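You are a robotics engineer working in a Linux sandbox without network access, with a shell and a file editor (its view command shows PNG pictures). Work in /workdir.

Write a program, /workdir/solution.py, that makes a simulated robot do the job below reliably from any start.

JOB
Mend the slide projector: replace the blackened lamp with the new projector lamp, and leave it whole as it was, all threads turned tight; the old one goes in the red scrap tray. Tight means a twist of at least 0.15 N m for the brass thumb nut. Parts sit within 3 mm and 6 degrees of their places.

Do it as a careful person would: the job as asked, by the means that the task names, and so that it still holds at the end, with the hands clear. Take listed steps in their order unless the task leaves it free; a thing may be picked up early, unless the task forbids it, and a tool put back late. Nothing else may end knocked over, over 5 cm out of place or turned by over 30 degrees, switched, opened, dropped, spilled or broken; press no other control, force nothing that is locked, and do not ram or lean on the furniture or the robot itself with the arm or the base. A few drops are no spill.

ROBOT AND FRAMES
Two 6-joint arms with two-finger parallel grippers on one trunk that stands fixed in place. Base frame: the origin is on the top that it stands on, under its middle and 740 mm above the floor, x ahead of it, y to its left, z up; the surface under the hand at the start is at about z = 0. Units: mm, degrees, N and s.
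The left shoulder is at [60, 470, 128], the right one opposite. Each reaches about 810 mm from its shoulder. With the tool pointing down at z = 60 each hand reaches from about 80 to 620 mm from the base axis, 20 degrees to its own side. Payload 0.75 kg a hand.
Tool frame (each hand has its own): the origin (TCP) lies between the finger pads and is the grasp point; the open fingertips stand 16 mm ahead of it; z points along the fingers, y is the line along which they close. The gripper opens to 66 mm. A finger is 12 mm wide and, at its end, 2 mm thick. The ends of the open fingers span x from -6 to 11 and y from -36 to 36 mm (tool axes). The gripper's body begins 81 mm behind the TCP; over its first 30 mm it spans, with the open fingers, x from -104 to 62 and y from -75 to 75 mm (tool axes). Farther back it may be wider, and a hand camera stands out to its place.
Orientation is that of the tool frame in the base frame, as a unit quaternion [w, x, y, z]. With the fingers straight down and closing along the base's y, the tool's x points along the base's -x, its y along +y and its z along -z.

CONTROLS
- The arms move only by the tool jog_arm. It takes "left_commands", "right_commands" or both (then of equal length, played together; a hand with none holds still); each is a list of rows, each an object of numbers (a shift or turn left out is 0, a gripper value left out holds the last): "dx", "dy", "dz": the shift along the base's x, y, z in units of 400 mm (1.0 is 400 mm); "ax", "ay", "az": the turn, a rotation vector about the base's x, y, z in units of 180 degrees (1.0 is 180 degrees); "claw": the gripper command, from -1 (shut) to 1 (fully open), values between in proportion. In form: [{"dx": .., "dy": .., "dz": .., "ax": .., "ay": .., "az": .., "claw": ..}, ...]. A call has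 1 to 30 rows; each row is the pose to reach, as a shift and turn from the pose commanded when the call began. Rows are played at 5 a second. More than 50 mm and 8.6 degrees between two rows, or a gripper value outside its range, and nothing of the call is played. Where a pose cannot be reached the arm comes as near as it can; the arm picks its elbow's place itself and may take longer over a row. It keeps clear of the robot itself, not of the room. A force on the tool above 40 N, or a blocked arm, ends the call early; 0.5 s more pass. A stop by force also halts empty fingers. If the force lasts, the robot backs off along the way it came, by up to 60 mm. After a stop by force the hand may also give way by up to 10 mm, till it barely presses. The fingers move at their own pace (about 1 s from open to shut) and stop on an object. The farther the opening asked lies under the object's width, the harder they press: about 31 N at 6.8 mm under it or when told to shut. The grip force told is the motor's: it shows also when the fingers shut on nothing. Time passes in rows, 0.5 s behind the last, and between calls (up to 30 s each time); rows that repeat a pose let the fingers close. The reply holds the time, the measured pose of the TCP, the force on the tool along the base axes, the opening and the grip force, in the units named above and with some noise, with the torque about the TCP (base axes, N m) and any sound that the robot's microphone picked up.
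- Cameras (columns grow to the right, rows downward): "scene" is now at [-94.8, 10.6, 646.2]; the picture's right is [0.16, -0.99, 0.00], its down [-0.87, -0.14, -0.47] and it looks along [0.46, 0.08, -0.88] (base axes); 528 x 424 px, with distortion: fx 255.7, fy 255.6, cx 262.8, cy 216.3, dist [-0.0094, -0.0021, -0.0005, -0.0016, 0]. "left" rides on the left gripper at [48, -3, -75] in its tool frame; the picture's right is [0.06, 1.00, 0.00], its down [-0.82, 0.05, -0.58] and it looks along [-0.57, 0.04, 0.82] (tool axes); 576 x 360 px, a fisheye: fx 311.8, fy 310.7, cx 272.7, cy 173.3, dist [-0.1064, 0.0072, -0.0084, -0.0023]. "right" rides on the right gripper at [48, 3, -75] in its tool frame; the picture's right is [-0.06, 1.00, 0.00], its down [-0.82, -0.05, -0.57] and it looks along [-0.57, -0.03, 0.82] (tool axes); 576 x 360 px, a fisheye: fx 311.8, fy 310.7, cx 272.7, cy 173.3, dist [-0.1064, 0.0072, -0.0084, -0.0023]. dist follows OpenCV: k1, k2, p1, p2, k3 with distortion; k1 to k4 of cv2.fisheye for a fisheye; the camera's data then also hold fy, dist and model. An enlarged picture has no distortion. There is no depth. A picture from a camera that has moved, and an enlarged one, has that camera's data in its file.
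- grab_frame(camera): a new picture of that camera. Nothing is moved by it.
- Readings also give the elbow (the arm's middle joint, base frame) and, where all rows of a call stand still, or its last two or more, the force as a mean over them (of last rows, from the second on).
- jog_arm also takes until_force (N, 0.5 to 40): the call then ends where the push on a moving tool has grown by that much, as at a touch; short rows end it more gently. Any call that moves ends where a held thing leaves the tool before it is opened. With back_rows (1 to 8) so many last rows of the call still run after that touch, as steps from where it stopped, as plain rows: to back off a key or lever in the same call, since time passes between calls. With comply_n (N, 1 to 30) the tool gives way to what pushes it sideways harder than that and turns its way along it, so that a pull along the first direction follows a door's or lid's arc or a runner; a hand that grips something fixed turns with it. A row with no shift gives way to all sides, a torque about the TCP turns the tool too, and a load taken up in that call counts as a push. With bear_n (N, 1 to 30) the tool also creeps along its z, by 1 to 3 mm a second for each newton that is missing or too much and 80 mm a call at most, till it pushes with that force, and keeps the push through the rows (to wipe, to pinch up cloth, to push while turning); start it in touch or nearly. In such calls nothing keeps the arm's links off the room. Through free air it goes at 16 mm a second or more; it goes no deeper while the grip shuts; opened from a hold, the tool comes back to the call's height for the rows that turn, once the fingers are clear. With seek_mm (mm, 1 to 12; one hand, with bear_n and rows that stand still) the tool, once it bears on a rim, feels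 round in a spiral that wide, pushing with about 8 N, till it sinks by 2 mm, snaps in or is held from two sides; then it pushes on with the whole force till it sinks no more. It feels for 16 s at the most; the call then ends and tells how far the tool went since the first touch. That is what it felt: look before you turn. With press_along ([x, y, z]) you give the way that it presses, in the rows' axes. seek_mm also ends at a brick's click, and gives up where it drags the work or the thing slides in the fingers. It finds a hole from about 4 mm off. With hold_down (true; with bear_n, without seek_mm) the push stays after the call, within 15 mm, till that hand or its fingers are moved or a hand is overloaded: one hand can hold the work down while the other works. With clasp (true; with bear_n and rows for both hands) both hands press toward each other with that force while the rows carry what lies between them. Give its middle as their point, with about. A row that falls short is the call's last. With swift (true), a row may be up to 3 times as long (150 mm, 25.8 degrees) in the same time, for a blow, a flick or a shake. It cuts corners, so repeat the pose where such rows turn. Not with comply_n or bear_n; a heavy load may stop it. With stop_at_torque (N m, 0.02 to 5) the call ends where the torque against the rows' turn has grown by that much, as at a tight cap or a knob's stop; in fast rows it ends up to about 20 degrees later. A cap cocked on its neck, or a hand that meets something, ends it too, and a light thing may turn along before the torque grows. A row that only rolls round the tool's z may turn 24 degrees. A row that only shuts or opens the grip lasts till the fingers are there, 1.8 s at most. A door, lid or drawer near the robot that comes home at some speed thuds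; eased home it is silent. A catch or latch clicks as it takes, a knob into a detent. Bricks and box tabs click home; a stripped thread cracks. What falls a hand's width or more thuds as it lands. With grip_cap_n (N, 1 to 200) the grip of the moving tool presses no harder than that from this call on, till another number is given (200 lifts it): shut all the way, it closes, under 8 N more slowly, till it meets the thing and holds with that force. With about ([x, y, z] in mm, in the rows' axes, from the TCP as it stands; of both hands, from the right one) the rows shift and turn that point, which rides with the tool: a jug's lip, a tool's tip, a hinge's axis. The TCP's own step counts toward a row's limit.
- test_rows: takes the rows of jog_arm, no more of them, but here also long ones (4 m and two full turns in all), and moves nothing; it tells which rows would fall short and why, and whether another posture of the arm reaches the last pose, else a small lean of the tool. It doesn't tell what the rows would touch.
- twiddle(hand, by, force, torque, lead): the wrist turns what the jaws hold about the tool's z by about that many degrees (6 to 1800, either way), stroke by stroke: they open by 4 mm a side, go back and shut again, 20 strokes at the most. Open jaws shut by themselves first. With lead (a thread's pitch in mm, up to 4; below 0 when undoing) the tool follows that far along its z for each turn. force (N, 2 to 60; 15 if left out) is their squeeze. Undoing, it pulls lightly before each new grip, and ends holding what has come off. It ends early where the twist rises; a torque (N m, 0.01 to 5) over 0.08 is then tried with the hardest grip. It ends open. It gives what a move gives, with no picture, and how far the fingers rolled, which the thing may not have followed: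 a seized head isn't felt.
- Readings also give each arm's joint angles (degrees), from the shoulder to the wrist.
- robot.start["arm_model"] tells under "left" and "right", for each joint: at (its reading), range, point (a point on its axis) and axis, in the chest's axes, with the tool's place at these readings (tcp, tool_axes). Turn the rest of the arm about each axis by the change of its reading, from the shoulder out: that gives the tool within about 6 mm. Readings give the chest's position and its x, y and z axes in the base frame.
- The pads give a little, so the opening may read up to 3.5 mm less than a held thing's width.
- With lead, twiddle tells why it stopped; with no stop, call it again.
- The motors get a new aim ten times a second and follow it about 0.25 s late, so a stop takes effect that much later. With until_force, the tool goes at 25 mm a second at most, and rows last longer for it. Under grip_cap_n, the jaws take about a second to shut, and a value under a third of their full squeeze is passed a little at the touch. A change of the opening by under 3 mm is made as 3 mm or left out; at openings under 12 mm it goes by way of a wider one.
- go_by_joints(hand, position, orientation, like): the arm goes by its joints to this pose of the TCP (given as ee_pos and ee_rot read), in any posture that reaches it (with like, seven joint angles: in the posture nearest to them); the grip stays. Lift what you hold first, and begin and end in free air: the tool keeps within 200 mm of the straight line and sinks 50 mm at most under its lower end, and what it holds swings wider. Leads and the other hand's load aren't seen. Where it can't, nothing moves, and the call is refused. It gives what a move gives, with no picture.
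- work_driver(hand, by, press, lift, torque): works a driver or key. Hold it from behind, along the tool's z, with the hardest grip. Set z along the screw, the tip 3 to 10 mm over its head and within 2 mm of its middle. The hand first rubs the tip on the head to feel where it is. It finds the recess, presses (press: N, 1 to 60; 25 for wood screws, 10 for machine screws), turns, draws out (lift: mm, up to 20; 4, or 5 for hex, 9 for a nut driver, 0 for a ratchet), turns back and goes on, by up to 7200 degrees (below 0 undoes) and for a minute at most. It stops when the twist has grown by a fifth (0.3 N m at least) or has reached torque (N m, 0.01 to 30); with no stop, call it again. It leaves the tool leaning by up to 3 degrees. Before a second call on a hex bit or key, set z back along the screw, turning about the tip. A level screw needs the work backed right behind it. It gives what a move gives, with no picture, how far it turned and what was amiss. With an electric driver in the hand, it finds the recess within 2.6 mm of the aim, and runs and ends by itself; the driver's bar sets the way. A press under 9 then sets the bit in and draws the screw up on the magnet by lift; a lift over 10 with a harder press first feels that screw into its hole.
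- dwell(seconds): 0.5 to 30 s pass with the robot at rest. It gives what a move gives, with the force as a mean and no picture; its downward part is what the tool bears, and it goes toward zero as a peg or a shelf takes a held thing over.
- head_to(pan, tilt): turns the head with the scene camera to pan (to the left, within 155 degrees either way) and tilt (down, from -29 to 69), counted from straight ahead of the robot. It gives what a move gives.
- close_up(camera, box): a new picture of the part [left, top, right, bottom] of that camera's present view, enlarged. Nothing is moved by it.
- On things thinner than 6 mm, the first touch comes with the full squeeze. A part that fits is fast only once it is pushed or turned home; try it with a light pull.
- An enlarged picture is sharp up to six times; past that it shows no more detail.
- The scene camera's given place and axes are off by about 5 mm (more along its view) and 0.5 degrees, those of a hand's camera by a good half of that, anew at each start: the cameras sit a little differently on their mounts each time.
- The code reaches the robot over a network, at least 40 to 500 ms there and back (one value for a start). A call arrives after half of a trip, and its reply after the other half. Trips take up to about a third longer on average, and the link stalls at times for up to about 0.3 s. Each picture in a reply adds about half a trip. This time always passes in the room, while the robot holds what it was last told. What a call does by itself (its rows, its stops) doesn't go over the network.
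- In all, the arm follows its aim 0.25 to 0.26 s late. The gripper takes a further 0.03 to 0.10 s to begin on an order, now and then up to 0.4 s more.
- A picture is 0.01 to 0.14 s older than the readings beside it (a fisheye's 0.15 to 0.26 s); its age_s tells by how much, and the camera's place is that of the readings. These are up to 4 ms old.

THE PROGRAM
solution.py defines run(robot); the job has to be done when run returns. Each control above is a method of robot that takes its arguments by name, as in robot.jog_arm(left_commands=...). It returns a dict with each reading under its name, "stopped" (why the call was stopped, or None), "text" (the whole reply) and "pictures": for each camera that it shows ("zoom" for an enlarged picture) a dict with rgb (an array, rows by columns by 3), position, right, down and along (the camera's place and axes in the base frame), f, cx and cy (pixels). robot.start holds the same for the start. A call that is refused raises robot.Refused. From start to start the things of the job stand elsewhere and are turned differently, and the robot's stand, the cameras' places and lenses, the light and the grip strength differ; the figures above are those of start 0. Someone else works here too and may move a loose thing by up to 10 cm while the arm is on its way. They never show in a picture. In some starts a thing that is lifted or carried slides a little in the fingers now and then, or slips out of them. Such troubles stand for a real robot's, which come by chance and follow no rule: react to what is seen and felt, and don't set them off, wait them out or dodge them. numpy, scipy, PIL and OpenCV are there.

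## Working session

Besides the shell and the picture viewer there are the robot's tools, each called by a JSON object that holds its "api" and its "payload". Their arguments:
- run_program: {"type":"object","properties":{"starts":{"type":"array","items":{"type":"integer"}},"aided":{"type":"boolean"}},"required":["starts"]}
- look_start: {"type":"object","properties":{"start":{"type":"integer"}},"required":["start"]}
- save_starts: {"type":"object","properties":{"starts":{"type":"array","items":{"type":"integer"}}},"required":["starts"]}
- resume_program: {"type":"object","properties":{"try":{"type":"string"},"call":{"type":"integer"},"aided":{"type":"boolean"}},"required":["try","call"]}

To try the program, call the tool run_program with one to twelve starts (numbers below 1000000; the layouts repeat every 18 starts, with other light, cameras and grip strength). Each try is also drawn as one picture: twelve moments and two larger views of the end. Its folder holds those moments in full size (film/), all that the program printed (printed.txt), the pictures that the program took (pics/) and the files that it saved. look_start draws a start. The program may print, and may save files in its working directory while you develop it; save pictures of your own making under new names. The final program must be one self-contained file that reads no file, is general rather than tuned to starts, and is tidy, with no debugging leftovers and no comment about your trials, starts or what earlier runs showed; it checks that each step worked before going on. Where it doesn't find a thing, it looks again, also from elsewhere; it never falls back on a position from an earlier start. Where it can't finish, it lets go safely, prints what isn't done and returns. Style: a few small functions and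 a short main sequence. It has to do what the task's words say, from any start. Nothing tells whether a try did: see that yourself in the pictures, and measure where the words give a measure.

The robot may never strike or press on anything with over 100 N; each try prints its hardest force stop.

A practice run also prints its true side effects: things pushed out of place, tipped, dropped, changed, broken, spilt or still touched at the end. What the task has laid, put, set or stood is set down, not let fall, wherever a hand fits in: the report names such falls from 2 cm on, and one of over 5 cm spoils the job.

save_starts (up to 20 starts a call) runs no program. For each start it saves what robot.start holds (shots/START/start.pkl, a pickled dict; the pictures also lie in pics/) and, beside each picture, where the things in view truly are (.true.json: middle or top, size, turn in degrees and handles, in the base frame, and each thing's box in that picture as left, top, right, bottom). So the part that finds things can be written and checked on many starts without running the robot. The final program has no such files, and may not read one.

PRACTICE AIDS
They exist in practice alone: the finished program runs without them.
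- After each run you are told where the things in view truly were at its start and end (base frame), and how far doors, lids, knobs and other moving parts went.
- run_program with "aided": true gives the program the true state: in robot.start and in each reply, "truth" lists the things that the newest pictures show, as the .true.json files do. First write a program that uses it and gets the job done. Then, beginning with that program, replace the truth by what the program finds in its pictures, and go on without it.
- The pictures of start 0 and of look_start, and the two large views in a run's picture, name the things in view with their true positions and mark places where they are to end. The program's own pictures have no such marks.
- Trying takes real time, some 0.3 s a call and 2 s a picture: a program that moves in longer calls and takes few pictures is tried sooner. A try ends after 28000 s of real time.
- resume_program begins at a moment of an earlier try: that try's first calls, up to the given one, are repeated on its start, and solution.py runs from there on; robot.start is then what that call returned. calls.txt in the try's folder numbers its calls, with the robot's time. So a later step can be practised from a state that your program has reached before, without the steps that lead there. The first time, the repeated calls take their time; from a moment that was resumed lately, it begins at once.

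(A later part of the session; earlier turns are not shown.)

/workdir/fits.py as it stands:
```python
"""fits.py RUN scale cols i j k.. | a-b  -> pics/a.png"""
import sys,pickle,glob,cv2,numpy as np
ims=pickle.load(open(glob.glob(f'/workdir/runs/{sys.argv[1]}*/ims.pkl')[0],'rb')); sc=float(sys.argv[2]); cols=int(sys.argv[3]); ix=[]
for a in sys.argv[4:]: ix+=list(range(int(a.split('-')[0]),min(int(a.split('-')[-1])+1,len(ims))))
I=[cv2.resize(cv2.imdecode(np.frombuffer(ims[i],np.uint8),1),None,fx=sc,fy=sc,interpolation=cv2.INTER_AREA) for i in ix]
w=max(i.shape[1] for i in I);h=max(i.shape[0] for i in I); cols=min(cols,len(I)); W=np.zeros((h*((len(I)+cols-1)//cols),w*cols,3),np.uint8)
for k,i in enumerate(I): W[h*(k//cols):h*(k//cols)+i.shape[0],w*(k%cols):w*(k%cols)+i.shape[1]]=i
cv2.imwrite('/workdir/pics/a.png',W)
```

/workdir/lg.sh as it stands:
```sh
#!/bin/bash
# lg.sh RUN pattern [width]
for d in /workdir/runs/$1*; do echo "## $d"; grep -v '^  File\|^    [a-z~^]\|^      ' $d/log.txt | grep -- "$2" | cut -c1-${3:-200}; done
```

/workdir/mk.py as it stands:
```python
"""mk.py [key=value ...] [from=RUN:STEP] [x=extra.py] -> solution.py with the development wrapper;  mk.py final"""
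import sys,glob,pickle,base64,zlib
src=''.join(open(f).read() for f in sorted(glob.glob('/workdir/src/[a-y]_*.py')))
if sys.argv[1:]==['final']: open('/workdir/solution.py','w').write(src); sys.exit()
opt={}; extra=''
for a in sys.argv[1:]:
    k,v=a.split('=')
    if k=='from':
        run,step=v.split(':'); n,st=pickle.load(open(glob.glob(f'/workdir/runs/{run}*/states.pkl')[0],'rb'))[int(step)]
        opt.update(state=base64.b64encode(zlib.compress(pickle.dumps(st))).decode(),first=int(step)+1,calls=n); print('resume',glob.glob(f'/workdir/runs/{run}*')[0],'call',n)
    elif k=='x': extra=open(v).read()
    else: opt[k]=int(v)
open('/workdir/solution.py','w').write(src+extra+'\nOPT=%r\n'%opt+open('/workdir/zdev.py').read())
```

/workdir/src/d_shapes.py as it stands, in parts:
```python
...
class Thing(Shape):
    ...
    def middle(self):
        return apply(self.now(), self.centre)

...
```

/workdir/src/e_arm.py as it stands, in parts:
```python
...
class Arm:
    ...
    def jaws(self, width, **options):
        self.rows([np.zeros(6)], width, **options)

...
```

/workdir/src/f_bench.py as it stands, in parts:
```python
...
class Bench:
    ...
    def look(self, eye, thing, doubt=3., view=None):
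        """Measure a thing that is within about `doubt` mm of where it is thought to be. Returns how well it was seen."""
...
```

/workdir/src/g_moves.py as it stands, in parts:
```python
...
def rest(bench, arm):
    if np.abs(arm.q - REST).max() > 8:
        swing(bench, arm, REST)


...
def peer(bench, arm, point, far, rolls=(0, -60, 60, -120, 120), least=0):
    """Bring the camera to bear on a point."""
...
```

```bash
cd /workdir; ./lg.sh 020 '' 175 | awk 'length>0' | cut -c1-175 | head -150
```

```text
## /workdir/runs/020_start0
===== STEP 7 put_on ['new lamp'] t 0 cpu 0
437.9 l swing<swing<rest B[279.8 463.9 345. ] ln[ 6.1 -4.7] j6 -0 lag[  -0.3  -80.4 -287.  -110.9] F[0.0, -0.1, -3.0] Mz-0.08 w44.7/0.0  
439.1 r jaws<grip<pick B[ 273.3 -471.4  347.2] ln[6.1 1.2] j6 -0 lag[-0.5  1.   3.2  0. ] F[-0.6, -1.3, -0.1] Mz0.1 w45.9/0.2  
441.2 r swing<swing<reach B[ 230.9 -221.7   90.9] ln[-0.1 -0. ] j6 -12 lag[  42.6 -249.3  259.5  -44.8] F[0.8, 0.1, 1.3] Mz0.08 w45.9/0.0  
  FIT0 r look<measure<grip 0.79 n308 0.2s  | lamp board 0.81 [ 9.8 -3.4 -0.3  0.1  0.4 -0.2]
   -> lamp board [ 269.8 -241.4   10.1] axis [ 0.01 -0.    1.  ] yaw -69 err [-1.8  1.4  0.9]
  FIT1 r look<measure<grip 0.93 n312 0.2s  | new lamp 0.97 [11.  -4.   2.9  0.1  0.4  0.5]
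   -> new lamp [ 235.  -231.7   24.4] axis [-0.74 -0.67  0.01] yaw 167 err [-1.   1.7 -0.4]
443.6 r jaws<grip<pick B[ 230.7 -221.9   90.4] ln[-0.  -0.1] j6 -13 lag[-0.5  1.3  1.4  0. ] F[0.6, 0.5, 1.9] Mz0.01 w45.9/0.0  
445.0 r go<reach<grip B[ 240.  -225.7   58. ] ln[-0.4 -0.4] j6 -10 lag[ 2.4  0.1  2.  -0.3] F[0.0, 0.8, 3.6] Mz-0.08 w45.9/0.1  
  FIT2 r look<measure<grip 0.87 n293 0.0s  | lamp board 0.90 [-0.2  0.1  0.2  0.  -0.   0.1]
   -> lamp board [ 269.6 -241.3   10.4] axis [ 0.01 -0.    1.  ] yaw -69 err [-1.6  1.3  0.6]
  FIT3 r look<measure<grip 0.94 n349 0.0s  | new lamp 0.96 [-0.   0.2  0.1  0.3  0.4  0. ]
   -> new lamp [ 235.  -231.6   24.5] axis [-0.74 -0.67  0.02] yaw 161 err [-1.   1.6 -0.5]
447.4 r go<feel<grip B[ 241.2 -225.9   48.7] ln[-0.7 -0.2] j6 -9 lag[ 1.3  0.4  1.8 -0.3] F[-0.2, 0.8, 2.8] Mz-0.05 w45.9/0.0  
448.4 r go<feel<grip B[ 241.6 -226.    40. ] ln[-1.  0.] j6 -9 lag[ 0.8  0.5  1.6 -0.5] F[0.7, 0.1, 2.4] Mz0.09 w45.9/0.1  
449.4 r go<feel<grip B[ 241.9 -226.7   32.7] ln[-0.8 -0.2] j6 -9 lag[-1.   2.2  1.4  0.2] F[0.9, -0.5, 2.0] Mz0.09 w45.9/0.1  
451.1 r jaws<grasp<grip B[ 241.1 -227.4   30.9] ln[-0.9 -0.3] j6 -9 lag[-0.2  2.9  3.2  0.2] F[0.4, 0.2, 2.9] Mz0.04 w30.6/17.9  
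452.1 r jaws<grasp<grip B[ 241.1 -227.4   30.9] ln[-0.9 -0.3] j6 -9 lag[-0.2  2.9  3.2  0.2] F[0.8, -0.2, 2.2] Mz0.07 w30.6/17.8  
454.1 r go<lift_out<pick B[ 240.2 -228.    39. ] ln[-0.8 -0.1] j6 -9 lag[ 3.2  6.8 10.   0.1] F[-0.1, 0.1, -4.8] Mz0.06 w30.6/17.9  
455.2 r go<settle<lift_out B[ 241.2 -228.2   39.6] ln[-0.6 -0.4] j6 -10 lag[2.1 5.6 5.2 0.1] F[-1.4, -3.7, -0.7] Mz0.05 w30.6/18.3  
456.8 r go<lift_out<pick B[ 239.3 -228.4   59.5] ln[-1.  -0.3] j6 -9 lag[ 5.2  5.2 10.7  0.2] F[-0.7, 0.4, -4.6] Mz-0.03 w30.6/17.6  
  FIT4 r look<lift_out<pick 0.95 n323 0.0s  | new lamp 0.98 [ 0.8 -0.7  0.3 -0.5 -0.  -0.6]
   -> new lamp [ 234.  -234.5   53.1] axis [-0.74 -0.68  0.02] yaw 175 inhand [ 9.   0.2 38.2] [ 1.    0.01 -0.  ] err [-1.   1.5 -0.1]
459.9 r swing<swing<hand_over B[269.8 -14.2 271.9] ln[-16.6  36.1] j6 -112 lag[ -24.1 -211.  -199.1  105.1] F[1.8, 3.2, -1.7] Mz0.09 w30.6/18.5  
  FIT5 r look<hand_over<fetch 0.93 n320 0.0s  | new lamp 0.98 [-0.1 -0.1 -0.2  0.   0.1 -0. ]
   -> new lamp [266.5  -4.3 273.1] axis [-0.26  0.67  0.69] yaw 114 inhand [ 9.3  0.1 38.3] [ 1.    0.01 -0.  ] err [-0.5  1.3 -1.1]
461.5 l jaws<grip<hand_over B[279.4 462.6 348.1] ln[ 6.8 -4.4] j6 0 lag[-1.  -0.2  4.9 -0.1] F[0.2, 0.7, -1.1] Mz-0.03 w44.7/0.1  
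463.8 l swing<swing<reach B[240.3  58.3 338.4] ln[ 15.  -37.8] j6 -2 lag[ 37.6 413.   16.6  66.5] F[-0.3, 4.9, -3.7] Mz-0.02 w44.7/0.0  
  FIT6 l look<measure<grip 0.92 n255 0.0s  | new lamp 0.97 [ 2.   1.6  1.9 -0.6 -0.5 -0.4]
   -> new lamp [268.5  -2.7 275.1] axis [-0.27  0.68  0.69] yaw 113 inhand [10.2  2.8 36.6] [1.   0.03 0.01] err [-2.5  0.7 -2.1]
465.4 l jaws<grip<hand_over B[240.7  57.9 338.8] ln[ 15.  -37.8] j6 -2 lag[-1.2 -2.2 11.4 -0.4] F[-2.2, 5.5, -2.8] Mz-0.04 w44.7/0.1  
466.9 l go<reach<grip B[251.6  38.4 315.9] ln[ 14.7 -38.3] j6 -3 lag[1.5 0.2 4.1 0.1] F[-0.5, -1.3, 2.5] Mz0.06 w44.7/0.0  
  FIT7 l look<measure<grip 0.91 n291 0.0s  | new lamp 0.95 [-0.3 -0.3  0.4  0.1 -0.2 -0.1]
   -> new lamp [268.2  -3.  275.5] axis [-0.27  0.68  0.69] yaw 112 inhand [10.6  2.4 36.4] [1.   0.03 0.01] err [-2.2  1.  -1.5]
468.4 l go<settle<grip B[252.   37.9 315.5] ln[ 14.9 -38.4] j6 -3 lag[-3.   1.  10.2  0. ] F[1.8, -3.4, 2.5] Mz-0.09 w44.7/0.0  
469.4 l go<settle<grip B[252.1  37.4 316.3] ln[ 14.8 -38.7] j6 -3 lag[-2.2 -0.3 21.   0.1] F[0.1, 0.0, -2.2] Mz0.0 w44.7/0.0  
470.5 l go<settle<grip B[252.1  37.3 316.7] ln[ 14.9 -38.7] j6 -3 lag[-2.2 -0.1 20.5  0. ] F[0.5, -0.1, -2.7] Mz0.01 w44.7/0.1  
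471.5 l go<settle<grip B[252.4  38.3 317.4] ln[ 14.9 -38.5] j6 -3 lag[-2.9 -0.4 18.9  0. ] F[0.5, 1.4, -3.6] Mz-0.07 w44.7/0.0  
472.6 l go<settle<grip B[253.3  37.1 319. ] ln[ 15.1 -38.8] j6 -3 lag[-3.3 -0.1 18.5 -0.1] F[1.2, -0.8, -2.0] Mz-0.03 w44.7/0.1  
473.8 l go<feel<grip B[255.   30.3 310.1] ln[ 15.  -38.6] j6 -3 lag[-1.2 -3.2 12.9 -0.2] F[-2.7, 5.3, -3.5] Mz0.07 w44.7/0.0  
474.8 l go<feel<grip B[257.2  24.7 304.2] ln[ 15.  -38.5] j6 -3 lag[-1.  -3.9 13.3 -0.3] F[-2.0, 5.4, -2.8] Mz0.08 w44.7/0.0  
475.9 l go<feel<grip B[258.7  19.9 300.6] ln[ 15.  -38.6] j6 -3 lag[-0.9 -3.2 12.8 -0. ] F[-1.6, 4.9, -2.0] Mz-0.04 w44.7/0.1  
476.9 l go<settle<grip B[259.   19.2 301.1] ln[ 15.1 -38.7] j6 -3 lag[-2.9  2.   9.2 -0. ] F[1.5, -3.5, 2.4] Mz-0.05 w44.7/0.1  
478.5 l jaws<grasp<grip B[258.7  20.2 300. ] ln[ 15.  -38.6] j6 -3 lag[-2.7  1.  10.3  0. ] F[2.2, -3.9, 2.6] Mz-0.02 w30.6/18.2  
479.6 l jaws<grasp<grip B[258.7  20.2 300. ] ln[ 15.  -38.6] j6 -3 lag[-2.7  1.  10.3  0. ] F[1.5, -3.2, 3.5] Mz0.0 w30.6/18.1  
480.8 r jaws<hand_over<fetch B[268.4 -14.1 276.9] ln[-16.6  36.3] j6 -113 lag[-1.8  0.3 15.8 -0.1] F[-2.1, -3.1, -3.4] Mz0.0 w44.4/0.0  
482.4 r go<hand_over<fetch B[279.7 -41.5 305.9] ln[-17.1  35.9] j6 -113 lag[-0.9 -2.7 20.2 -0.5] F[0.5, 1.0, -3.0] Mz0.03 w44.4/0.1  
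484.9 r swing<swing<rest B[ 276.3 -469.1  347.2] ln[5.7 1.4] j6 0 lag[  0.6 427.6 -23.6 -61.7] F[3.1, 0.4, 3.3] Mz-0.05 w44.4/0.0  
  FIT8 l look<hand_over<fetch 0.90 n295 0.0s  | new lamp 0.92 [ 0.4 -0.6 -1.6  0.1  0.2  0.2]
   -> new lamp [267.3  -3.3 276.4] axis [-0.26  0.68  0.69] yaw -144 inhand [-0.8 -1.3 61.5] [-0.   -0.01 -1.  ] err [-2.3  1.3 -1.4]
487.5 l swing<swing<lower_in P[  2.   -1.6 261.1] ln[-0.4 -0.1] j6 59 lag[  99.6 -143.1   46.5  -52. ] F[1.7, -5.0, 2.7] Mz-0.07 w30.6/17.7  
492.9 l go<lower_in<seat P[  0.9  -0.4 128.3] ln[ 0.2 -0.5] j6 58 lag[ 2.1  0.2  1.8 -0.1] F[0.1, -0.9, 2.6] Mz0.02 w30.6/17.4  
  FIT9 l sight<lower_in<seat 0.80 n631 0.1s cam [ 0.1 -0.   0.2 -0.  -0.   0. ] | new lamp 0.91 [ 0.  -0.1  1.  -0.1 -0.3 -0. ]
494.5 l go<settle<lower_in P[  0.1   0.1 126.5] ln[-0.1 -0.9] j6 58 lag[2.2 0.4 2.1 0.1] F[-1.5, -1.1, 1.7] Mz0.02 w30.6/18.2  
495.7 l go<settle<lower_in P[ -1.5   1.6 125.5] ln[-0.4 -0.7] j6 58 lag[ 1.6 -1.1  7.7  0.6] F[0.8, -4.8, 0.1] Mz-0.06 w30.6/18.0  
496.7 l go<settle<lower_in P[  0.3   3.1 127.8] ln[ 0.1 -0.6] j6 58 lag[ 0.3 -6.2 11.3 -0. ] F[-0.3, 0.0, -0.5] Mz-0.02 w30.6/18.1  
497.7 l go<settle<lower_in P[  0.7   3.1 127.8] ln[ 0.2 -0.5] j6 58 lag[-1.3  0.2  5.3 -0.1] F[0.6, -3.3, 0.8] Mz-0.05 w30.6/18.1  
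498.8 l go<settle<lower_in P[ -0.5   2.6 126.6] ln[-0.  -0.6] j6 58 lag[-1.1 -0.3  6.5 -0.6] F[1.5, -5.3, 0.4] Mz0.04 w30.6/18.0  
500.2 l go<feel<lower_in P[  0.1   2.8 123.3] ln[ 0.1 -0.6] j6 58 lag[-1.2 -0.5  1.4 -0.5] F[0.1, -0.3, 2.4] Mz0.0 w30.6/17.6  
501.4 l go<feel<lower_in P[  0.2   2.1 119.1] ln[-0.2 -0.7] j6 58 lag[-0.6 -0.4  2.6 -0.5] F[0.0, 0.3, 1.2] Mz0.06 w30.6/17.8  
502.4 l go<feel<lower_in P[  0.3   1.8 118.6] ln[-0.1 -0.7] j6 58 lag[ 0.1 -0.3  5.5 -0.3] F[1.6, -3.5, 0.7] Mz0.04 w30.6/17.8  
503.6 l go<seat<put_on P[ -0.1   2.1 117.8] ln[-0.1 -0.7] j6 58 lag[-0.2 -0.8  6.3  0.1] F[1.0, -2.2, -0.9] Mz-0.05 w30.6/18.6  
505.2 l go<feel<seat P[ -0.2   1.9 115.3] ln[ 0.  -0.7] j6 58 lag[-0.  -0.7  1.2 -0.1] F[0.4, -0.5, 1.4] Mz-0.02 w30.6/18.3  
506.5 l go<feel<seat P[  0.4   2.  114.9] ln[ 0.1 -0.7] j6 58 lag[-0.2 -0.2 -0.9 -0.5] F[-0.8, 1.7, 8.8] Mz0.06 w30.6/18.3  
507.7 l go<feel<seat P[  0.2   1.8 114.9] ln[ 0.3 -0.8] j6 58 lag[-0.  -0.4 -3.4 -0.5] F[-0.9, 0.4, 13.5] Mz0.1 w30.6/18.2  
508.9 l go<feel<seat P[  1.4   2.5 114.1] ln[ 0.5 -0.5] j6 58 lag[-0.8  0.9 -5.2  0.2] F[0.4, 1.8, 16.6] Mz0.0 w30.9/18.3  
510.2 l go<feel<seat P[  0.6   1.4 113.3] ln[ 0.6 -0.5] j6 58 lag[ 0.3  0.2 -6.9 -0.3] F[-1.5, 5.3, 19.8] Mz0.04 w30.9/17.9  ['heard: snap']
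511.5 l go<feel<seat P[  0.5   1.3 113.3] ln[ 0.7 -0.5] j6 58 lag[ 0.4  0.1 -9.3 -0.8] F[-2.7, 5.7, 21.9] Mz0.3 w30.9/18.3  
512.7 l go<feel<seat P[  0.3   1.6 112.1] ln[ 0.9 -0.4] j6 58 lag[  0.1  -0.1 -10.7  -0.6] F[-1.6, 6.4, 24.9] Mz0.14 w30.9/18.5  
514.0 l go<feel<seat P[  0.4   1.7 110.8] ln[ 1.  -0.3] j6 58 lag[ -0.1  -0.1 -11.9  -0.7] F[-2.3, 8.7, 25.1] Mz0.15 w30.9/19.0  
515.3 l go<feel<seat P[  0.5   2.4 108.2] ln[ 1.1 -0.3] j6 58 lag[ -1.3  -0.2 -11.8  -0.4] F[-2.0, 8.2, 25.3] Mz0.14 w30.9/18.9  
516.5 l go<feel<seat P[  0.7   2.7 106. ] ln[ 1.2 -0.4] j6 58 lag[ -1.5   0.  -12.   -0.4] F[-0.3, 7.4, 24.7] Mz0.15 w30.9/18.6  
517.5 l go<feel<seat P[  0.6   2.7 104.3] ln[ 1.1 -0.3] j6 58 lag[ -1.1   0.  -11.9  -0.1] F[-1.2, 7.2, 24.6] Mz0.04 w30.9/18.3  
518.6 l go<seat<put_on P[  0.5   2.6 104. ] ln[ 1.  -0.2] j6 58 lag[ 0.4 -0.7  0.9  0.2] F[-0.1, -0.1, 7.7] Mz-0.04 w30.9/18.1  
519.8 l jaws<let_go<seat P[  0.8   2.8 103.4] ln[ 1.1 -0.3] j6 58 lag[ 0.3 -0.4  1.5  0.2] F[0.2, -0.6, 2.8] Mz-0.01 w44.7/0.1  
521.7 l go<let_go<seat P[  0.1   2.1 143.6] ln[ 1.2 -0.5] j6 58 lag[ 2.3 -4.6 11.4  0.2] F[-0.8, 0.4, -3.9] Mz0.05 w44.7/0.1  
  FIT10 l sight<misfit<misfit 0.81 n850 0.1s cam [ 0.2  0.1  0.2  0.   0.  -0.1] | new lamp 0.86 [-1.8  1.  11.4  0.9  0.   0. ]
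MISFIT new lamp [2.2 0.4] [-0.06  0.14  2.19  0.36 -0.02  0.22]
CHECKPOINT 7 calls 338
===== STEP 8 put_on ['chimney'] t 521.7 cpu 2
523.5 l jaws<grip<pick P[  0.2   3.1 144.7] ln[ 1.4 -0.2] j6 58 lag[ 1.5 -4.4 10.2  0. ] F[0.2, -2.6, -2.5] Mz-0.04 w57.9/0.1  
524.9 l swing<swing<reach P[-39.3  -6.8 218.2] ln[ 1.4 -0.1] j6 58 lag[ 11.5 -43.4 -63.5  -1. ] F[-1.1, -0.2, -3.5] Mz0.03 w57.9/0.1  
528.8 l swing<swing<reach B[363.3 259.3 158.1] ln[-1.2  0.9] j6 -167 lag[-216.5  -61.2   70.6 -171.6] F[-4.9, 3.2, -2.0] Mz0.05 w57.9/0.1  
  FIT11 l look<measure<grip 0.86 n218 0.3s  | chimney 0.94 [-0.6 -0.7  0.7 -1.2  1.1  0.8]
   -> chimney [362.1 259.4  53.6] axis [0.04 0.01 1.  ] yaw 87 err [-1.1  0.6 -3.6]
530.7 l jaws<grip<pick B[363.7 259.2 158.3] ln[-1.1  0.9] j6 -167 lag[ 4.1 -1.   7.1 -0.1] F[-4.2, 2.6, -1.4] Mz0.05 w57.9/0.1  
532.3 l swing<swing<reach B[362.3 258.2 125.2] ln[-2.1 -0.4] j6 -122 lag[  6.1  -0.   40.6 -44.9] F[0.6, -1.6, 1.7] Mz-0.06 w57.9/0.2  
  FIT12 l look<measure<grip 0.76 n250 0.0s  | chimney 0.96 [-0.2  0.7 -0.9  0.2  0.  -0.3]
   -> chimney [361.9 260.1  52.7] axis [0.04 0.   1.  ] yaw 87 err [-0.9 -0.1 -2.7]
533.8 l go<settle<grip B[362.2 259.9 123.9] ln[-2.3 -0.2] j6 -122 lag[ 1.4  1.1  2.9 -0.2] F[0.3, -1.4, 2.7] Mz0.04 w57.9/0.0  
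535.1 l go<feel<grip B[361.8 260.7 114.8] ln[-2.1 -0.2] j6 -123 lag[ 0.7 -1.5  2.1 -0.3] F[0.6, 0.3, 1.9] Mz0.03 w57.9/0.1  
536.3 l go<feel<grip B[362.  260.4 105.7] ln[-2.4 -0. ] j6 -122 lag[ 0.2 -1.2  2.1 -0.1] F[0.9, -0.3, 1.8] Mz-0.04 w57.9/0.2  
537.4 l go<feel<grip B[361.3 260.8  98.8] ln[-2.1 -0.3] j6 -122 lag[ 0.7 -1.6  1.6 -0.8] F[0.6, -0.1, 2.7] Mz0.03 w57.9/0.1  
538.4 l go<settle<grip B[361.4 260.7  98.3] ln[-2.4 -0. ] j6 -122 lag[ 4.5 -4.4  6.9 -0.5] F[-4.0, 2.1, -0.7] Mz0.05 w57.9/0.1  
539.5 l go<settle<grip B[362.1 260.2  98.2] ln[-2.2 -0.1] j6 -123 lag[ 4.5 -4.4  7.2 -0.3] F[-4.5, 3.1, -1.2] Mz0.06 w57.9/0.0  
541.1 l jaws<grasp<grip B[362.7 259.9  98.7] ln[-2.2 -0.2] j6 -123 lag[ 3.9 -4.1  6.7 -0.1] F[-4.2, 2.6, -0.2] Mz-0.02 w44.4/17.4  
542.1 l jaws<grasp<grip B[362.8 259.7  98.9] ln[-2.1 -0.3] j6 -123 lag[ 3.8 -3.9  6.6 -0.2] F[-3.9, 3.8, 0.4] Mz0.03 w44.1/17.9  
543.9 l go<lift_out<pick B[362.5 259.9 105.2] ln[-2.4 -0. ] j6 -123 lag[ 5.  -3.3 14.4  0.2] F[-1.1, -0.7, -3.7] Mz0.05 w44.1/17.7  
545.0 l go<settle<lift_out B[362.3 259.1 105.8] ln[-2.5 -0.2] j6 -123 lag[ 5.3 -2.5 13.9  0.4] F[0.3, -0.6, -3.3] Mz-0.01 w44.1/18.0  
546.0 l go<settle<lift_out B[363.1 260.2 104.8] ln[-2.1 -0.1] j6 -122 lag[ 0.8 -0.4  9.9  0.2] F[5.8, -4.1, -0.8] Mz-0.06 w44.1/18.4  
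547.0 l go<settle<lift_out B[362.8 259.3 106.6] ln[-2.4 -0.2] j6 -123 lag[ 4.4 -2.9 13.2  0.2] F[-0.4, -0.6, -3.6] Mz0.05 w44.1/17.7  
548.5 l go<lift_out<pick B[362.7 259.4 125. ] ln[-2.6 -0. ] j6 -123 lag[ 4.2 -1.9 15.5  0.5] F[0.2, 1.3, -4.8] Mz-0.07 w44.1/18.3  
  FIT13 l look<lift_out<pick 0.63 n260 0.0s  | chimney 0.88 [ 0.8 -0.4  0.8 -0.3 -0.   0.1]
   -> chimney [361.5 259.9  78.9] axis [ 0.05 -0.    1.  ] yaw 132 inhand [-0.8 -0.5 81.2] [ 0. -0. -1.] err [-0.5  0.1 -1.9]
552.4 l swing<swing<lower_in B[129.6 236.1 355.1] ln[-0.1 -0.5] j6 59 lag[ 230.8   23.8 -214.8 -144.3] F[0.5, 1.8, -4.8] Mz-0.08 w44.1/18.1  
553.7 l swing<swing<lower_in P[ -1.2   2.7 283.4] ln[-0.  -0.2] j6 59 lag[-21.4  73.2  79.4   1.1] F[-0.1, -1.0, 1.6] Mz0.04 w43.8/16.1  
556.5 l go<lower_in<seat P[  0.9   3.5 219.8] ln[-0.  -0.1] j6 58 lag[-2.3  0.9  6.5 -0.5] F[2.1, -5.1, 1.7] Mz0.01 w43.5/18.4  
  FIT14 l sight<lower_in<seat 0.66 n807 0.1s cam [-0.4 -0.2 -0.4 -0.1  0.   0. ] | chimney 0.75 [ 0.2  0.2 -0.5 -0.4 -0.1  0.1] | new lamp 0.38 [ 0.   0.2  0.  -0.   0.   0. ]
  FIT15 l sight<sight<lower_in 0.75 n619 0.6s cam [-0.5 -0.2 -0.3 -0.1  0.1  0.1] | chimney 0.84 [-0.2  0.1 -0.3 -0.3  0.3 -0.2] | new lamp 0.27 [-0.   0.1  0.  -0.   0.   0. 
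559.4 l go<settle<lower_in P[  0.3   2.7 215.7] ln[ 0.1 -0. ] j6 58 lag[-1.9  0.9  7.8 -0.6] F[3.0, -5.7, 2.1] Mz0.02 w43.5/18.5  
560.4 l go<settle<lower_in P[  0.8   1.9 215.4] ln[0.2 0.1] j6 58 lag[-1.1  1.5  8.1 -0.4] F[1.7, -4.9, 0.6] Mz0.05 w43.5/18.7  
561.5 l go<settle<lower_in P[  0.4   1.5 215.5] ln[ 0.2 -0.1] j6 58 lag[-0.  -1.6 12.8 -0.1] F[0.7, 0.1, -3.5] Mz0.07 w43.5/18.3  
562.5 l go<settle<lower_in P[  0.3   1.7 215.8] ln[-0.   0.2] j6 58 lag[-0.3 -1.7 12.4  0.2] F[1.8, 0.0, -3.1] Mz-0.01 w43.5/18.5  
563.5 l go<settle<lower_in P[  0.7   1.5 217.4] ln[0.7 0.2] j6 58 lag[ 1.  -1.5 10.8  0.2] F[0.0, -3.0, -2.0] Mz0.05 w43.5/18.4  
565.3 l go<feel<lower_in P[ -0.1   0.5 214.3] ln[ 0.4 -0.2] j6 58 lag[1.5 0.1 1.7 0.2] F[-0.5, -0.6, 1.5] Mz0.08 w43.5/18.5  
566.4 l go<feel<lower_in P[ -0.4   1.  210.9] ln[ 0.4 -0.3] j6 58 lag[ 1.5 -0.1  2.2  0.2] F[-0.9, -1.1, 1.4] Mz0.04 w43.5/18.5  
567.6 l go<feel<lower_in P[ -1.3   2.  207.2] ln[0.3 0.1] j6 58 lag[-1.2 -1.6  3.   0.1] F[1.2, -1.2, 1.6] Mz-0.06 w43.5/18.3  
570.5 l go<lower_in<seat P[ -0.1   2.2 149. ] ln[0.5 0.2] j6 59 lag[-1.4 -0.7  1.2 -0.4] F[1.0, -0.8, 2.3] Mz-0.01 w43.5/18.7  
  FIT16 l sight<lower_in<seat 0.77 n704 0.1s cam [ 0.2  0.1  0.1  0.  -0.   0. ] | chimney 0.86 [-0.  -0.2 -0.1  0.5 -0.2 -0. ]
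572.1 l go<settle<lower_in P[ -0.6   2.  145.6] ln[-0.1  0. ] j6 58 lag[-1.1 -1.2  1.7 -0.4] F[0.6, 0.4, 1.6] Mz0.06 w43.5/18.3  
573.3 l go<feel<lower_in P[ -0.1   2.1 145.5] ln[-0.   0.1] j6 58 lag[-1.2 -0.7 -1.7 -0.2] F[0.4, -1.0, 11.1] Mz0.13 w43.5/18.1  
574.6 l go<feel<lower_in P[ -0.1   1.8 145.4] ln[0.1 0.1] j6 58 lag[-1.  -0.7 -4.6  0. ] F[0.0, 0.6, 14.7] Mz-0.03 w43.5/18.0  
576.1 l go<lower_in<seat P[ -0.4   1.6 146.9] ln[-0.3 -0.1] j6 58 lag[ 0.2 -4.7  7.5  0.1] F[-0.5, 3.4, -2.1] Mz-0.07 w43.5/18.6  
  FIT17 l sight<lower_in<seat 0.77 n679 0.1s cam [ 0.1  0.2 -0.   0.  -0.  -0. ] | chimney 0.87 [ 0.   0.  -0.1  0.1 -0.2 -0.1]
577.7 l go<settle<lower_in P[  0.3   1.7 145.6] ln[-0.4  0.1] j6 58 lag[-0.8 -0.4  1.1 -0.3] F[0.0, -0.1, 2.9] Mz0.08 w43.5/18.2  
578.9 l go<feel<lower_in P[ -0.    1.6 145.5] ln[-0.2  0.1] j6 58 lag[ 0.6 -0.2 -1.6  0. ] F[-0.4, -1.4, 11.0] Mz0.03 w43.5/19.1  
580.2 l go<feel<lower_in P[ -0.2   1.6 145.5] ln[0.1 0.2] j6 58 lag[ 0.5 -0.4 -4.6 -0. ] F[-0.9, 1.4, 16.4] Mz0.03 w43.5/19.1  
581.6 l go<lower_in<seat P[ -1.1   1.2 147. ] ln[-0.6 -0.1] j6 58 lag[ 3.6 -5.2  7.6  0.2] F[-2.3, 4.3, -2.5] Mz0.04 w43.5/18.4  
  FIT18 l sight<lower_in<seat 0.78 n672 0.1s cam [ 0.1 -0.2  0.1  0.  -0.  -0. ] | chimney 0.91 [-0.1  0.   0.1  0.  -0.3 -0.1]
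583.2 l go<settle<lower_in P[  0.5   2.8 145.3] ln[-0.3 -0.5] j6 58 lag[ 2.4 -5.2  7.1 -0.1] F[-0.6, 5.8, -1.4] Mz0.04 w43.5/18.4  
584.2 l go<settle<lower_in P[  0.1   4.1 145.2] ln[-0.6 -0.2] j6 58 lag[-0.3 -5.3  7.1 -0.4] F[-0.3, 4.7, -2.9] Mz0.07 w43.5/18.1  
585.2 l go<settle<lower_in P[  0.    4.1 145.2] ln[-0.6 -0.2] j6 58 lag[-2.  -0.7  6.   0.2] F[0.8, -3.2, -0.3] Mz-0.09 w43.5/18.5  
586.3 l go<settle<lower_in P[ -0.1   4.1 145.2] ln[-0.6 -0.2] j6 58 lag[-2.  -0.8  6.   0.2] F[1.6, -2.8, 0.1] Mz-0.07 w43.5/18.7  
587.3 l go<settle<lower_in P[ -0.1   4.  145.2] ln[-0.6 -0.2] j6 58 lag[-1.9 -0.8  6.   0.2] F[1.1, -2.3, -0.6] Mz-0.03 w43.5/18.0  
588.8 l go<feel<lower_in P[  1.2   3.6 142.5] ln[-0.1 -0.2] j6 58 lag[-1.5  0.2  1.3  0. ] F[1.2, -1.9, 1.5] Mz-0.06 w43.5/18.8  
590.1 l go<feel<lower_in P[  1.    3.4 139.7] ln[-0.  -0.3] j6 58 lag[-1.3 -0.   1.1 -0.4] F[0.1, -2.4, 2.0] Mz0.06 w43.5/18.5  
591.3 l go<feel<lower_in P[  1.1   3.4 137.2] ln[-0.2 -0.3] j6 58 lag[-0.8  0.2  0.9 -0.5] F[0.0, -2.1, 1.9] Mz0.04 w43.5/18.5  
592.4 l go<seat<put_on P[  0.9   3.3 135.5] ln[-0.2 -0.2] j6 58 lag[-2.2 -0.   1.6 -0. ] F[1.1, -3.1, 2.1] Mz-0.04 w43.5/18.5  
593.6 l go<feel<seat P[  1.2   3.2 132.8] ln[-0.3 -0.3] j6 58 lag[-2.1  0.3  1.8 -0. ] F[0.9, -2.0, 5.7] Mz-0.05 w43.5/18.7  
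594.7 l go<feel<seat P[  1.    2.8 132.6] ln[-0.3 -0.3] j6 58 lag[-1.8  0.1  0.6 -0.1] F[0.3, -2.6, 8.0] Mz-0.05 w43.5/18.1  
596.0 l go<feel<seat P[  0.6   2.1 132.7] ln[-0.2 -0.2] j6 58 lag[-1.  -0.3 -3.1 -0.2] F[-1.0, 0.1, 14.5] Mz-0.02 w43.5/18.3  
597.2 l go<feel<seat P[  0.7   1.8 132.5] ln[ 0.2 -0.2] j6 58 lag[-0.7 -0.2 -5.5 -0.7] F[-1.3, 1.0, 18.7] Mz0.08 w43.5/18.6  
598.2 l go<seat<put_on P[  0.8   1.7 132.5] ln[ 0.2 -0.2] j6 58 lag[-0.5 -0.6  1.  -0.3] F[-0.7, 1.5, 5.0] Mz0.05 w43.5/18.9  
599.5 l jaws<let_go<seat P[  0.2   1.6 130.8] ln[-0.2 -0.2] j6 58 lag[-0.4 -1.2  2.7 -0.2] F[-0.2, 1.1, 1.6] Mz0.06 w58.5/0.0  
601.3 l go<let_go<seat P[  0.6   1.6 170.3] ln[-0.5 -0.3] j6 58 lag[ 0.4 -3.7 11.8 -0. ] F[1.2, 1.0, -2.6] Mz0.05 w58.5/0.1  
  FIT19 l sight<misfit<misfit 0.81 n709 0.1s cam [ 0.2 -0.4  0.4  0.1  0.1  0. ] | chimney 0.95 [ 0.2  0.8  1.7 -0.9 -1.5 -0.4]
MISFIT chimney [3.7 2.2] [ 1.72  1.61  3.72  1.55 -1.56 -0.22]
PRINT Trouble: the chimney does not sit right
```

```bash
cd /workdir; python3 fits.py 020 0.85 3 11 13 14 16 19 9
```

```text
(no output)
```

View /workdir/pics/a.png

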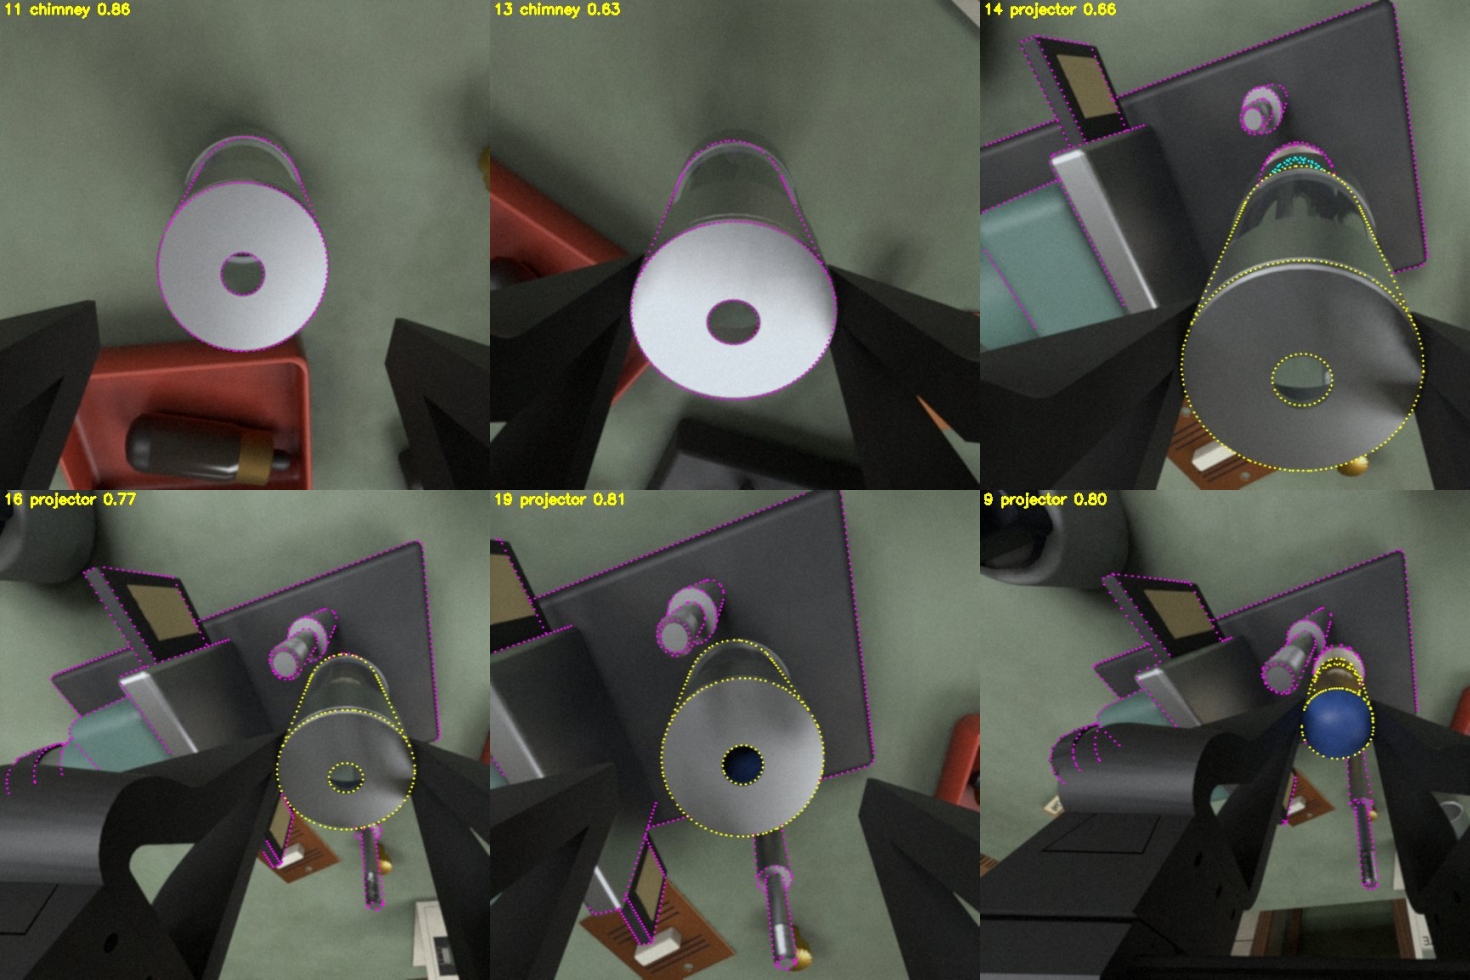

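```bash
cd /workdir; cat > x2.py <<'E'

def exp(bench):
    arm=bench.main; rest(bench,arm); t=bench.chimney
    for arm in bench.arms:
      for least in (0,36,59):
        try: peer(bench,arm,t.middle(),210,least=least)
        except Trouble: continue
        arm.jaws(66); bench.look(arm,t,2.)
      rest(bench,arm)
_so=steps_of
def steps_of(b): s=_so(b); s[7]=('exp',exp,()); return s
E
python3 mk.py last=7 raw=1 tries=1 from=018_start0:6 x=x2.py
```

```text
resume /workdir/runs/018_start0 call 270
```

{"api": "resume_program", "payload": {"try": "018_start0", "call": 270, "aided": true}}

```text
start 0: the program ran to its end; ended at 469 s after 22 calls; force stops 0; side effects: none; picture: runs/021_start0/film.png
truly, at the start (base frame, mm): slide projector middle [149.0, 99.0, 87.0], turned -87.0 degrees; lamp hood middle [146.0, 164.0, 107.0], turned -87.0 degrees; new projector lamp middle [234.0, -230.0, 24.0], turned -48.0 degrees; brass thumb nut middle [108.0, 163.0, 178.0], turned -87.0 degrees; brass thumb nut middle [184.0, 166.0, 178.0], turned -87.0 degrees; scrap top [260.0, 330.0, 4.0], turned -104.0 degrees; projector leaflet middle [563.0, 394.0, 133.0], turned -96.0 degrees; red scrap tray middle [260.0, 330.0, 15.0], turned -104.0 degrees; spare lamp parts board middle [268.0, -240.0, 11.0], turned -69.0 degrees
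truly, at the end (base frame, mm): slide projector middle [149.0, 99.0, 87.0], turned -87.0 degrees; lamp chimney middle [361.0, 260.0, 50.0], turned 87.0 degrees; copper heat baffle middle [318.0, 59.0, 9.0], turned -71.0 degrees; lamp hood middle [-21.0, 262.0, 73.0], turned -79.0 degrees; new projector lamp middle [234.0, -230.0, 24.0], turned -48.0 degrees; brass thumb nut middle [-2.0, 163.0, 16.0], turned -30.0 degrees; brass thumb nut middle [337.0, 160.0, 16.0], turned 8.0 degrees; blackened lamp middle [250.0, 320.0, 20.0], turned 151.0 degrees; scrap top [260.0, 329.0, 4.0], turned -104.0 degrees; red scrap tray middle [260.0, 329.0, 15.0], turned -104.0 degrees; projector leaflet middle [563.0, 394.0, 133.0], turned -96.0 degrees; spare lamp parts board middle [268.0, -240.0, 11.0], turned -69.0 degrees
truly, parts that move: toaster browning dial turns from 0 (shut) to 250 (open) degrees: 100 at the start, 100 to 100 on the way, 100 at the end
Done.
```

```bash
cd /workdir; ./lg.sh 021 'FIT\|->'; python3 fits.py 021 1 3 0-5
```

```text
## /workdir/runs/021_start0
  FIT0 l look<exp<<module> 0.73 n284 0.0s  | chimney 0.88 [-2.1  1.5  1.2 -0.5 -0.5 -0.2]
   -> chimney [360.6 261.7  54.1] axis [ 0.01 -0.01  1.  ] yaw 86 err [ 0.4 -1.7 -4.1]
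  FIT1 l look<exp<<module> 0.58 n295 0.0s  | chimney 0.72 [-1.1  0.9  0.   0.8  0.7  0.2]
   -> chimney [359.4 262.6  54.1] axis [ 0.02 -0.02  1.  ] yaw 87 err [ 1.6 -2.6 -4.1]
  FIT2 l look<exp<<module> 0.74 n292 0.0s  | chimney 0.84 [ 4.9  0.5 -2.  -0.8 -1.2  0.1]
   -> chimney [364.3 263.1  52.1] axis [ 0.   -0.01  1.  ] yaw 87 err [-3.3 -3.1 -2.1]
  FIT3 r look<exp<<module> 0.48 n291 0.0s  | chimney 0.53 [ 1.2  1.6 -1.1 -0.3  0.5 -0.1]
   -> chimney [365.5 264.7  51. ] axis [ 0.01 -0.    1.  ] yaw 87 err [-4.5 -4.7 -1. ]
  FIT4 r look<exp<<module> 0.49 n292 0.0s  | chimney 0.53 [ 0.2  0.3  0.4  0.4 -0.1 -0.1]
   -> chimney [365.7 265.   51.5] axis [ 0.01 -0.01  1.  ] yaw 86 err [-4.7 -5.  -1.5]
  FIT5 r look<exp<<module> 0.53 n268 0.0s  | chimney 0.61 [-2.8 -3.7 -2.2  0.4 -0.5 -0. ]
   -> chimney [362.8 261.2  49.3] axis [-0.   -0.02  1.  ] yaw 86 err [-1.8 -1.2  0.7]
```

View /workdir/pics/a.png

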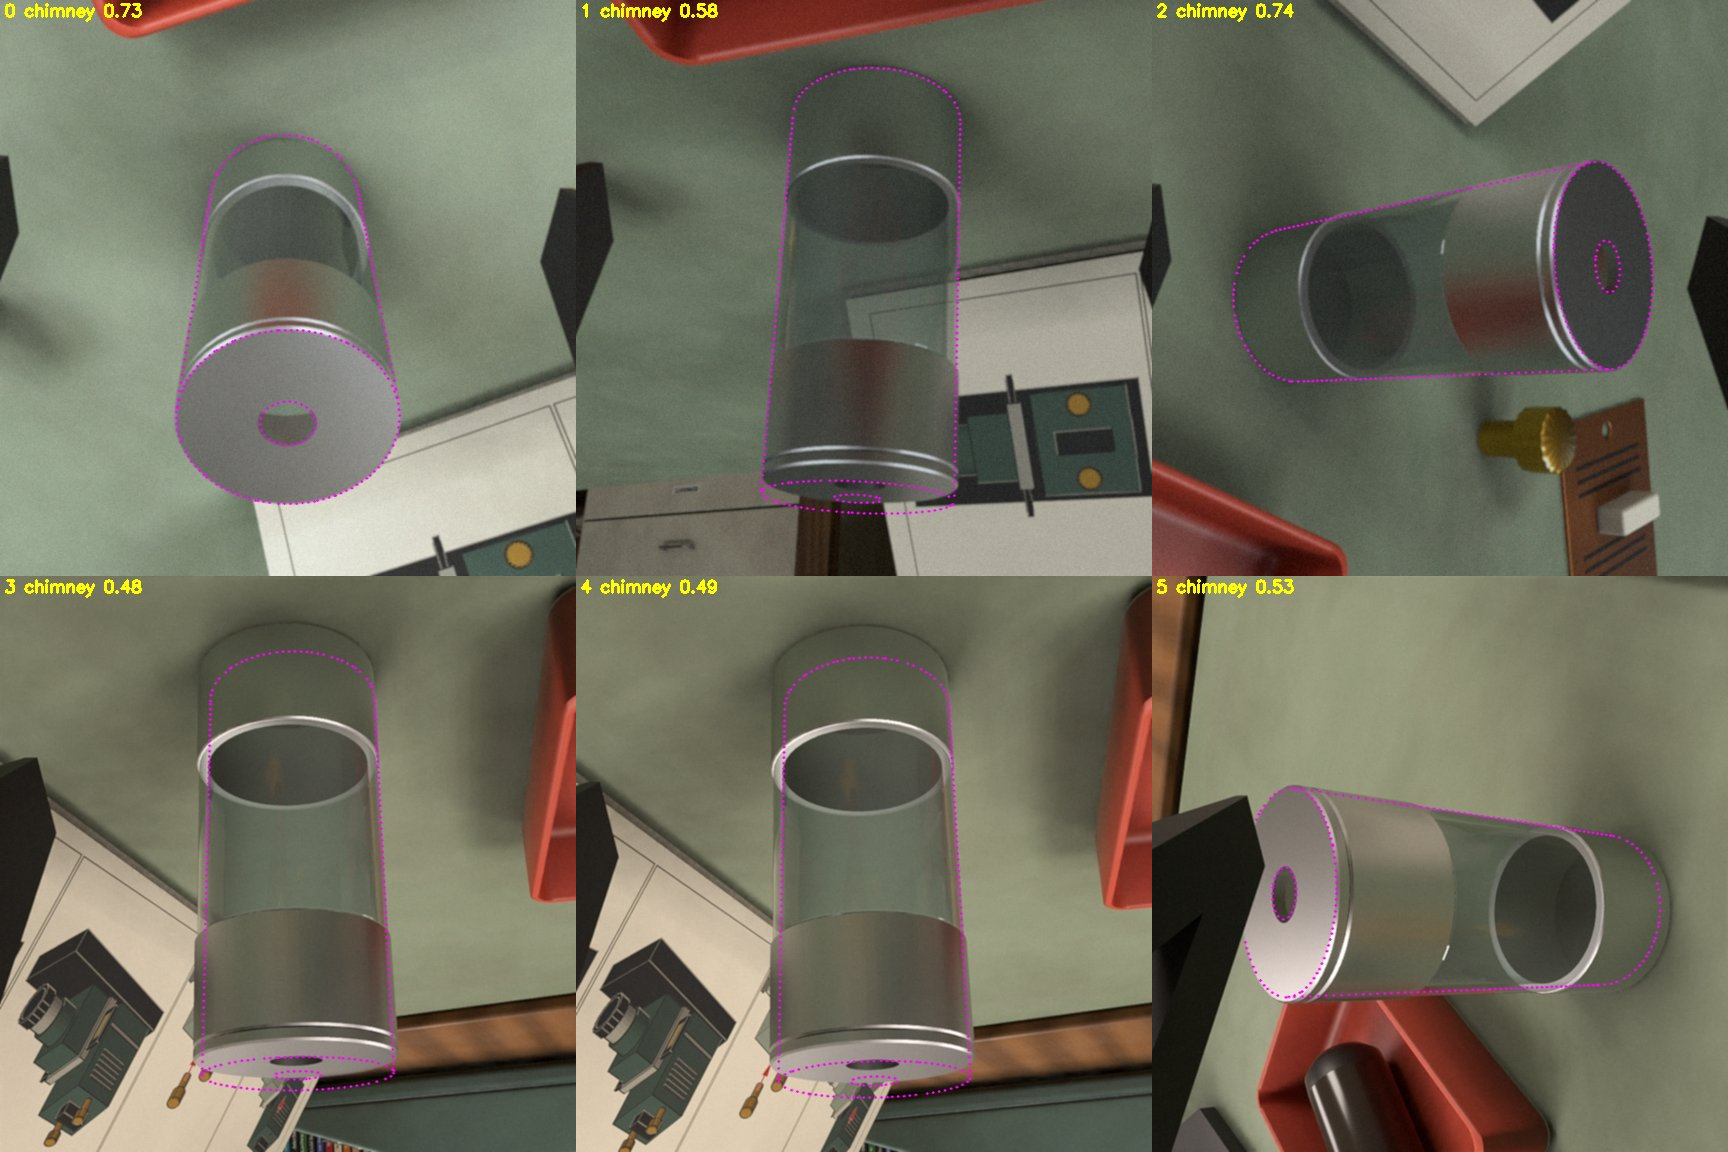

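```bash
cd /workdir; cat batool.py | head -50; ls old | head -40
```

```text
from dev import *
def repoint(rows,things):
    out=rows.copy()
    for k in np.unique(rows[:,0]).astype(int):
        for j in np.unique(rows[rows[:,0]==k,1]).astype(int):
            m=(rows[:,0]==k)&(rows[:,1]==j); p=things[k][0][j].pts
            a,b=p[rows[m,2].astype(int)],p[rows[m,3].astype(int)]
            out[m,5:8]=a+rows[m,4:5]*(b-a)
    return out
def ba(model,D,free,obs,steps=(5,4,3,2,2,1.5,1.5),sig=3.,verbose=True):
    """obs: list of dict(view, scene(M,x)->things, spread, used, x)"""
    D=dict(D); D00=dict(D)
    for px in steps:
        M=model(D); Ms=[model({**D,k:D[k]+.02}) for k in free]
        H=np.eye(len(free))/sig**2; g=-np.array([D[k]-D00[k] for k in free])/sig**2; keep=[];sh=[]
        for o in obs:
            v=o['view']; sc=lambda x:[o['scene'](M,x)]
            f=Fit([v],sc,o['spread'],o['used'],x=o['x'],steps=(px,px) )
            o['x']=f.x; o['fit']=f; sh.append(f.share())
            if f.share()<o.get('min',.2): continue
            off=f.misses(f.x); n=len(f.x)
            Jx=np.column_stack([(f.misses(f.x+d)-off)/.01 for d in .01*np.eye(n)])
            Jd=[]
            for m in Ms:
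                th=o['scene'](m,f.x); r=repoint(f.rows[0],th)
                Jd.append((((v.pixels(placed(r,[T for _,T in th]))-f.found[0][0])*f.found[0][1]).sum(1)-off)/.02)
            Jd=np.array(Jd).T
            w=f.weight/(1+(off/(.5*px))**2)/4
            A=Jx.T@(Jx*w[:,None])+np.diag(np.array(o['spread'],float)**-2); B=Jx.T@(Jd*w[:,None])
            AiB=np.linalg.solve(A,B)
            H+=Jd.T@(Jd*w[:,None])-B.T@AiB
            g-=Jd.T@(w*off)-AiB.T@(Jx.T@(w*off)+f.x/np.array(o['spread'],float)**2)
        d=np.linalg.solve(H,g)*1.5
        for k,x in zip(free,d): D[k]=round(float(D[k]+x),2)
        if verbose: print(px,round(np.mean(sh),3),round(np.abs(d).max(),2))
    sd=np.sqrt(np.diag(np.linalg.inv(H)))
    print(' '.join(f'{k}={D[k]}({s:.2f})' for k,s in zip(free,sd)))
    return D
def show(model,D,obs,idx,cols=3,scale=1,gain=1.2,out='pics/a.png'):
    M=model(D); sheet([overlay(obs[i]['view'],obs[i]['scene'](M,obs[i]['x']),scale,gain=gain) for i in idx],out,cols)
ba0.pkl
ba0.py
ba1.py
ba2.pkl
ba2.py
ba3.py
ba3b.py
ba4.py
ba5.py
ba6.py
c1.py
e1.py
e10.py
e2.py
e3.py
e4.py
e5.py
e6.py
e7.py
e8.py
e9.py
err0.py
err1.py
exp_common.py
m0.py
m1.py
m2.py
m3.py
src
src2
```

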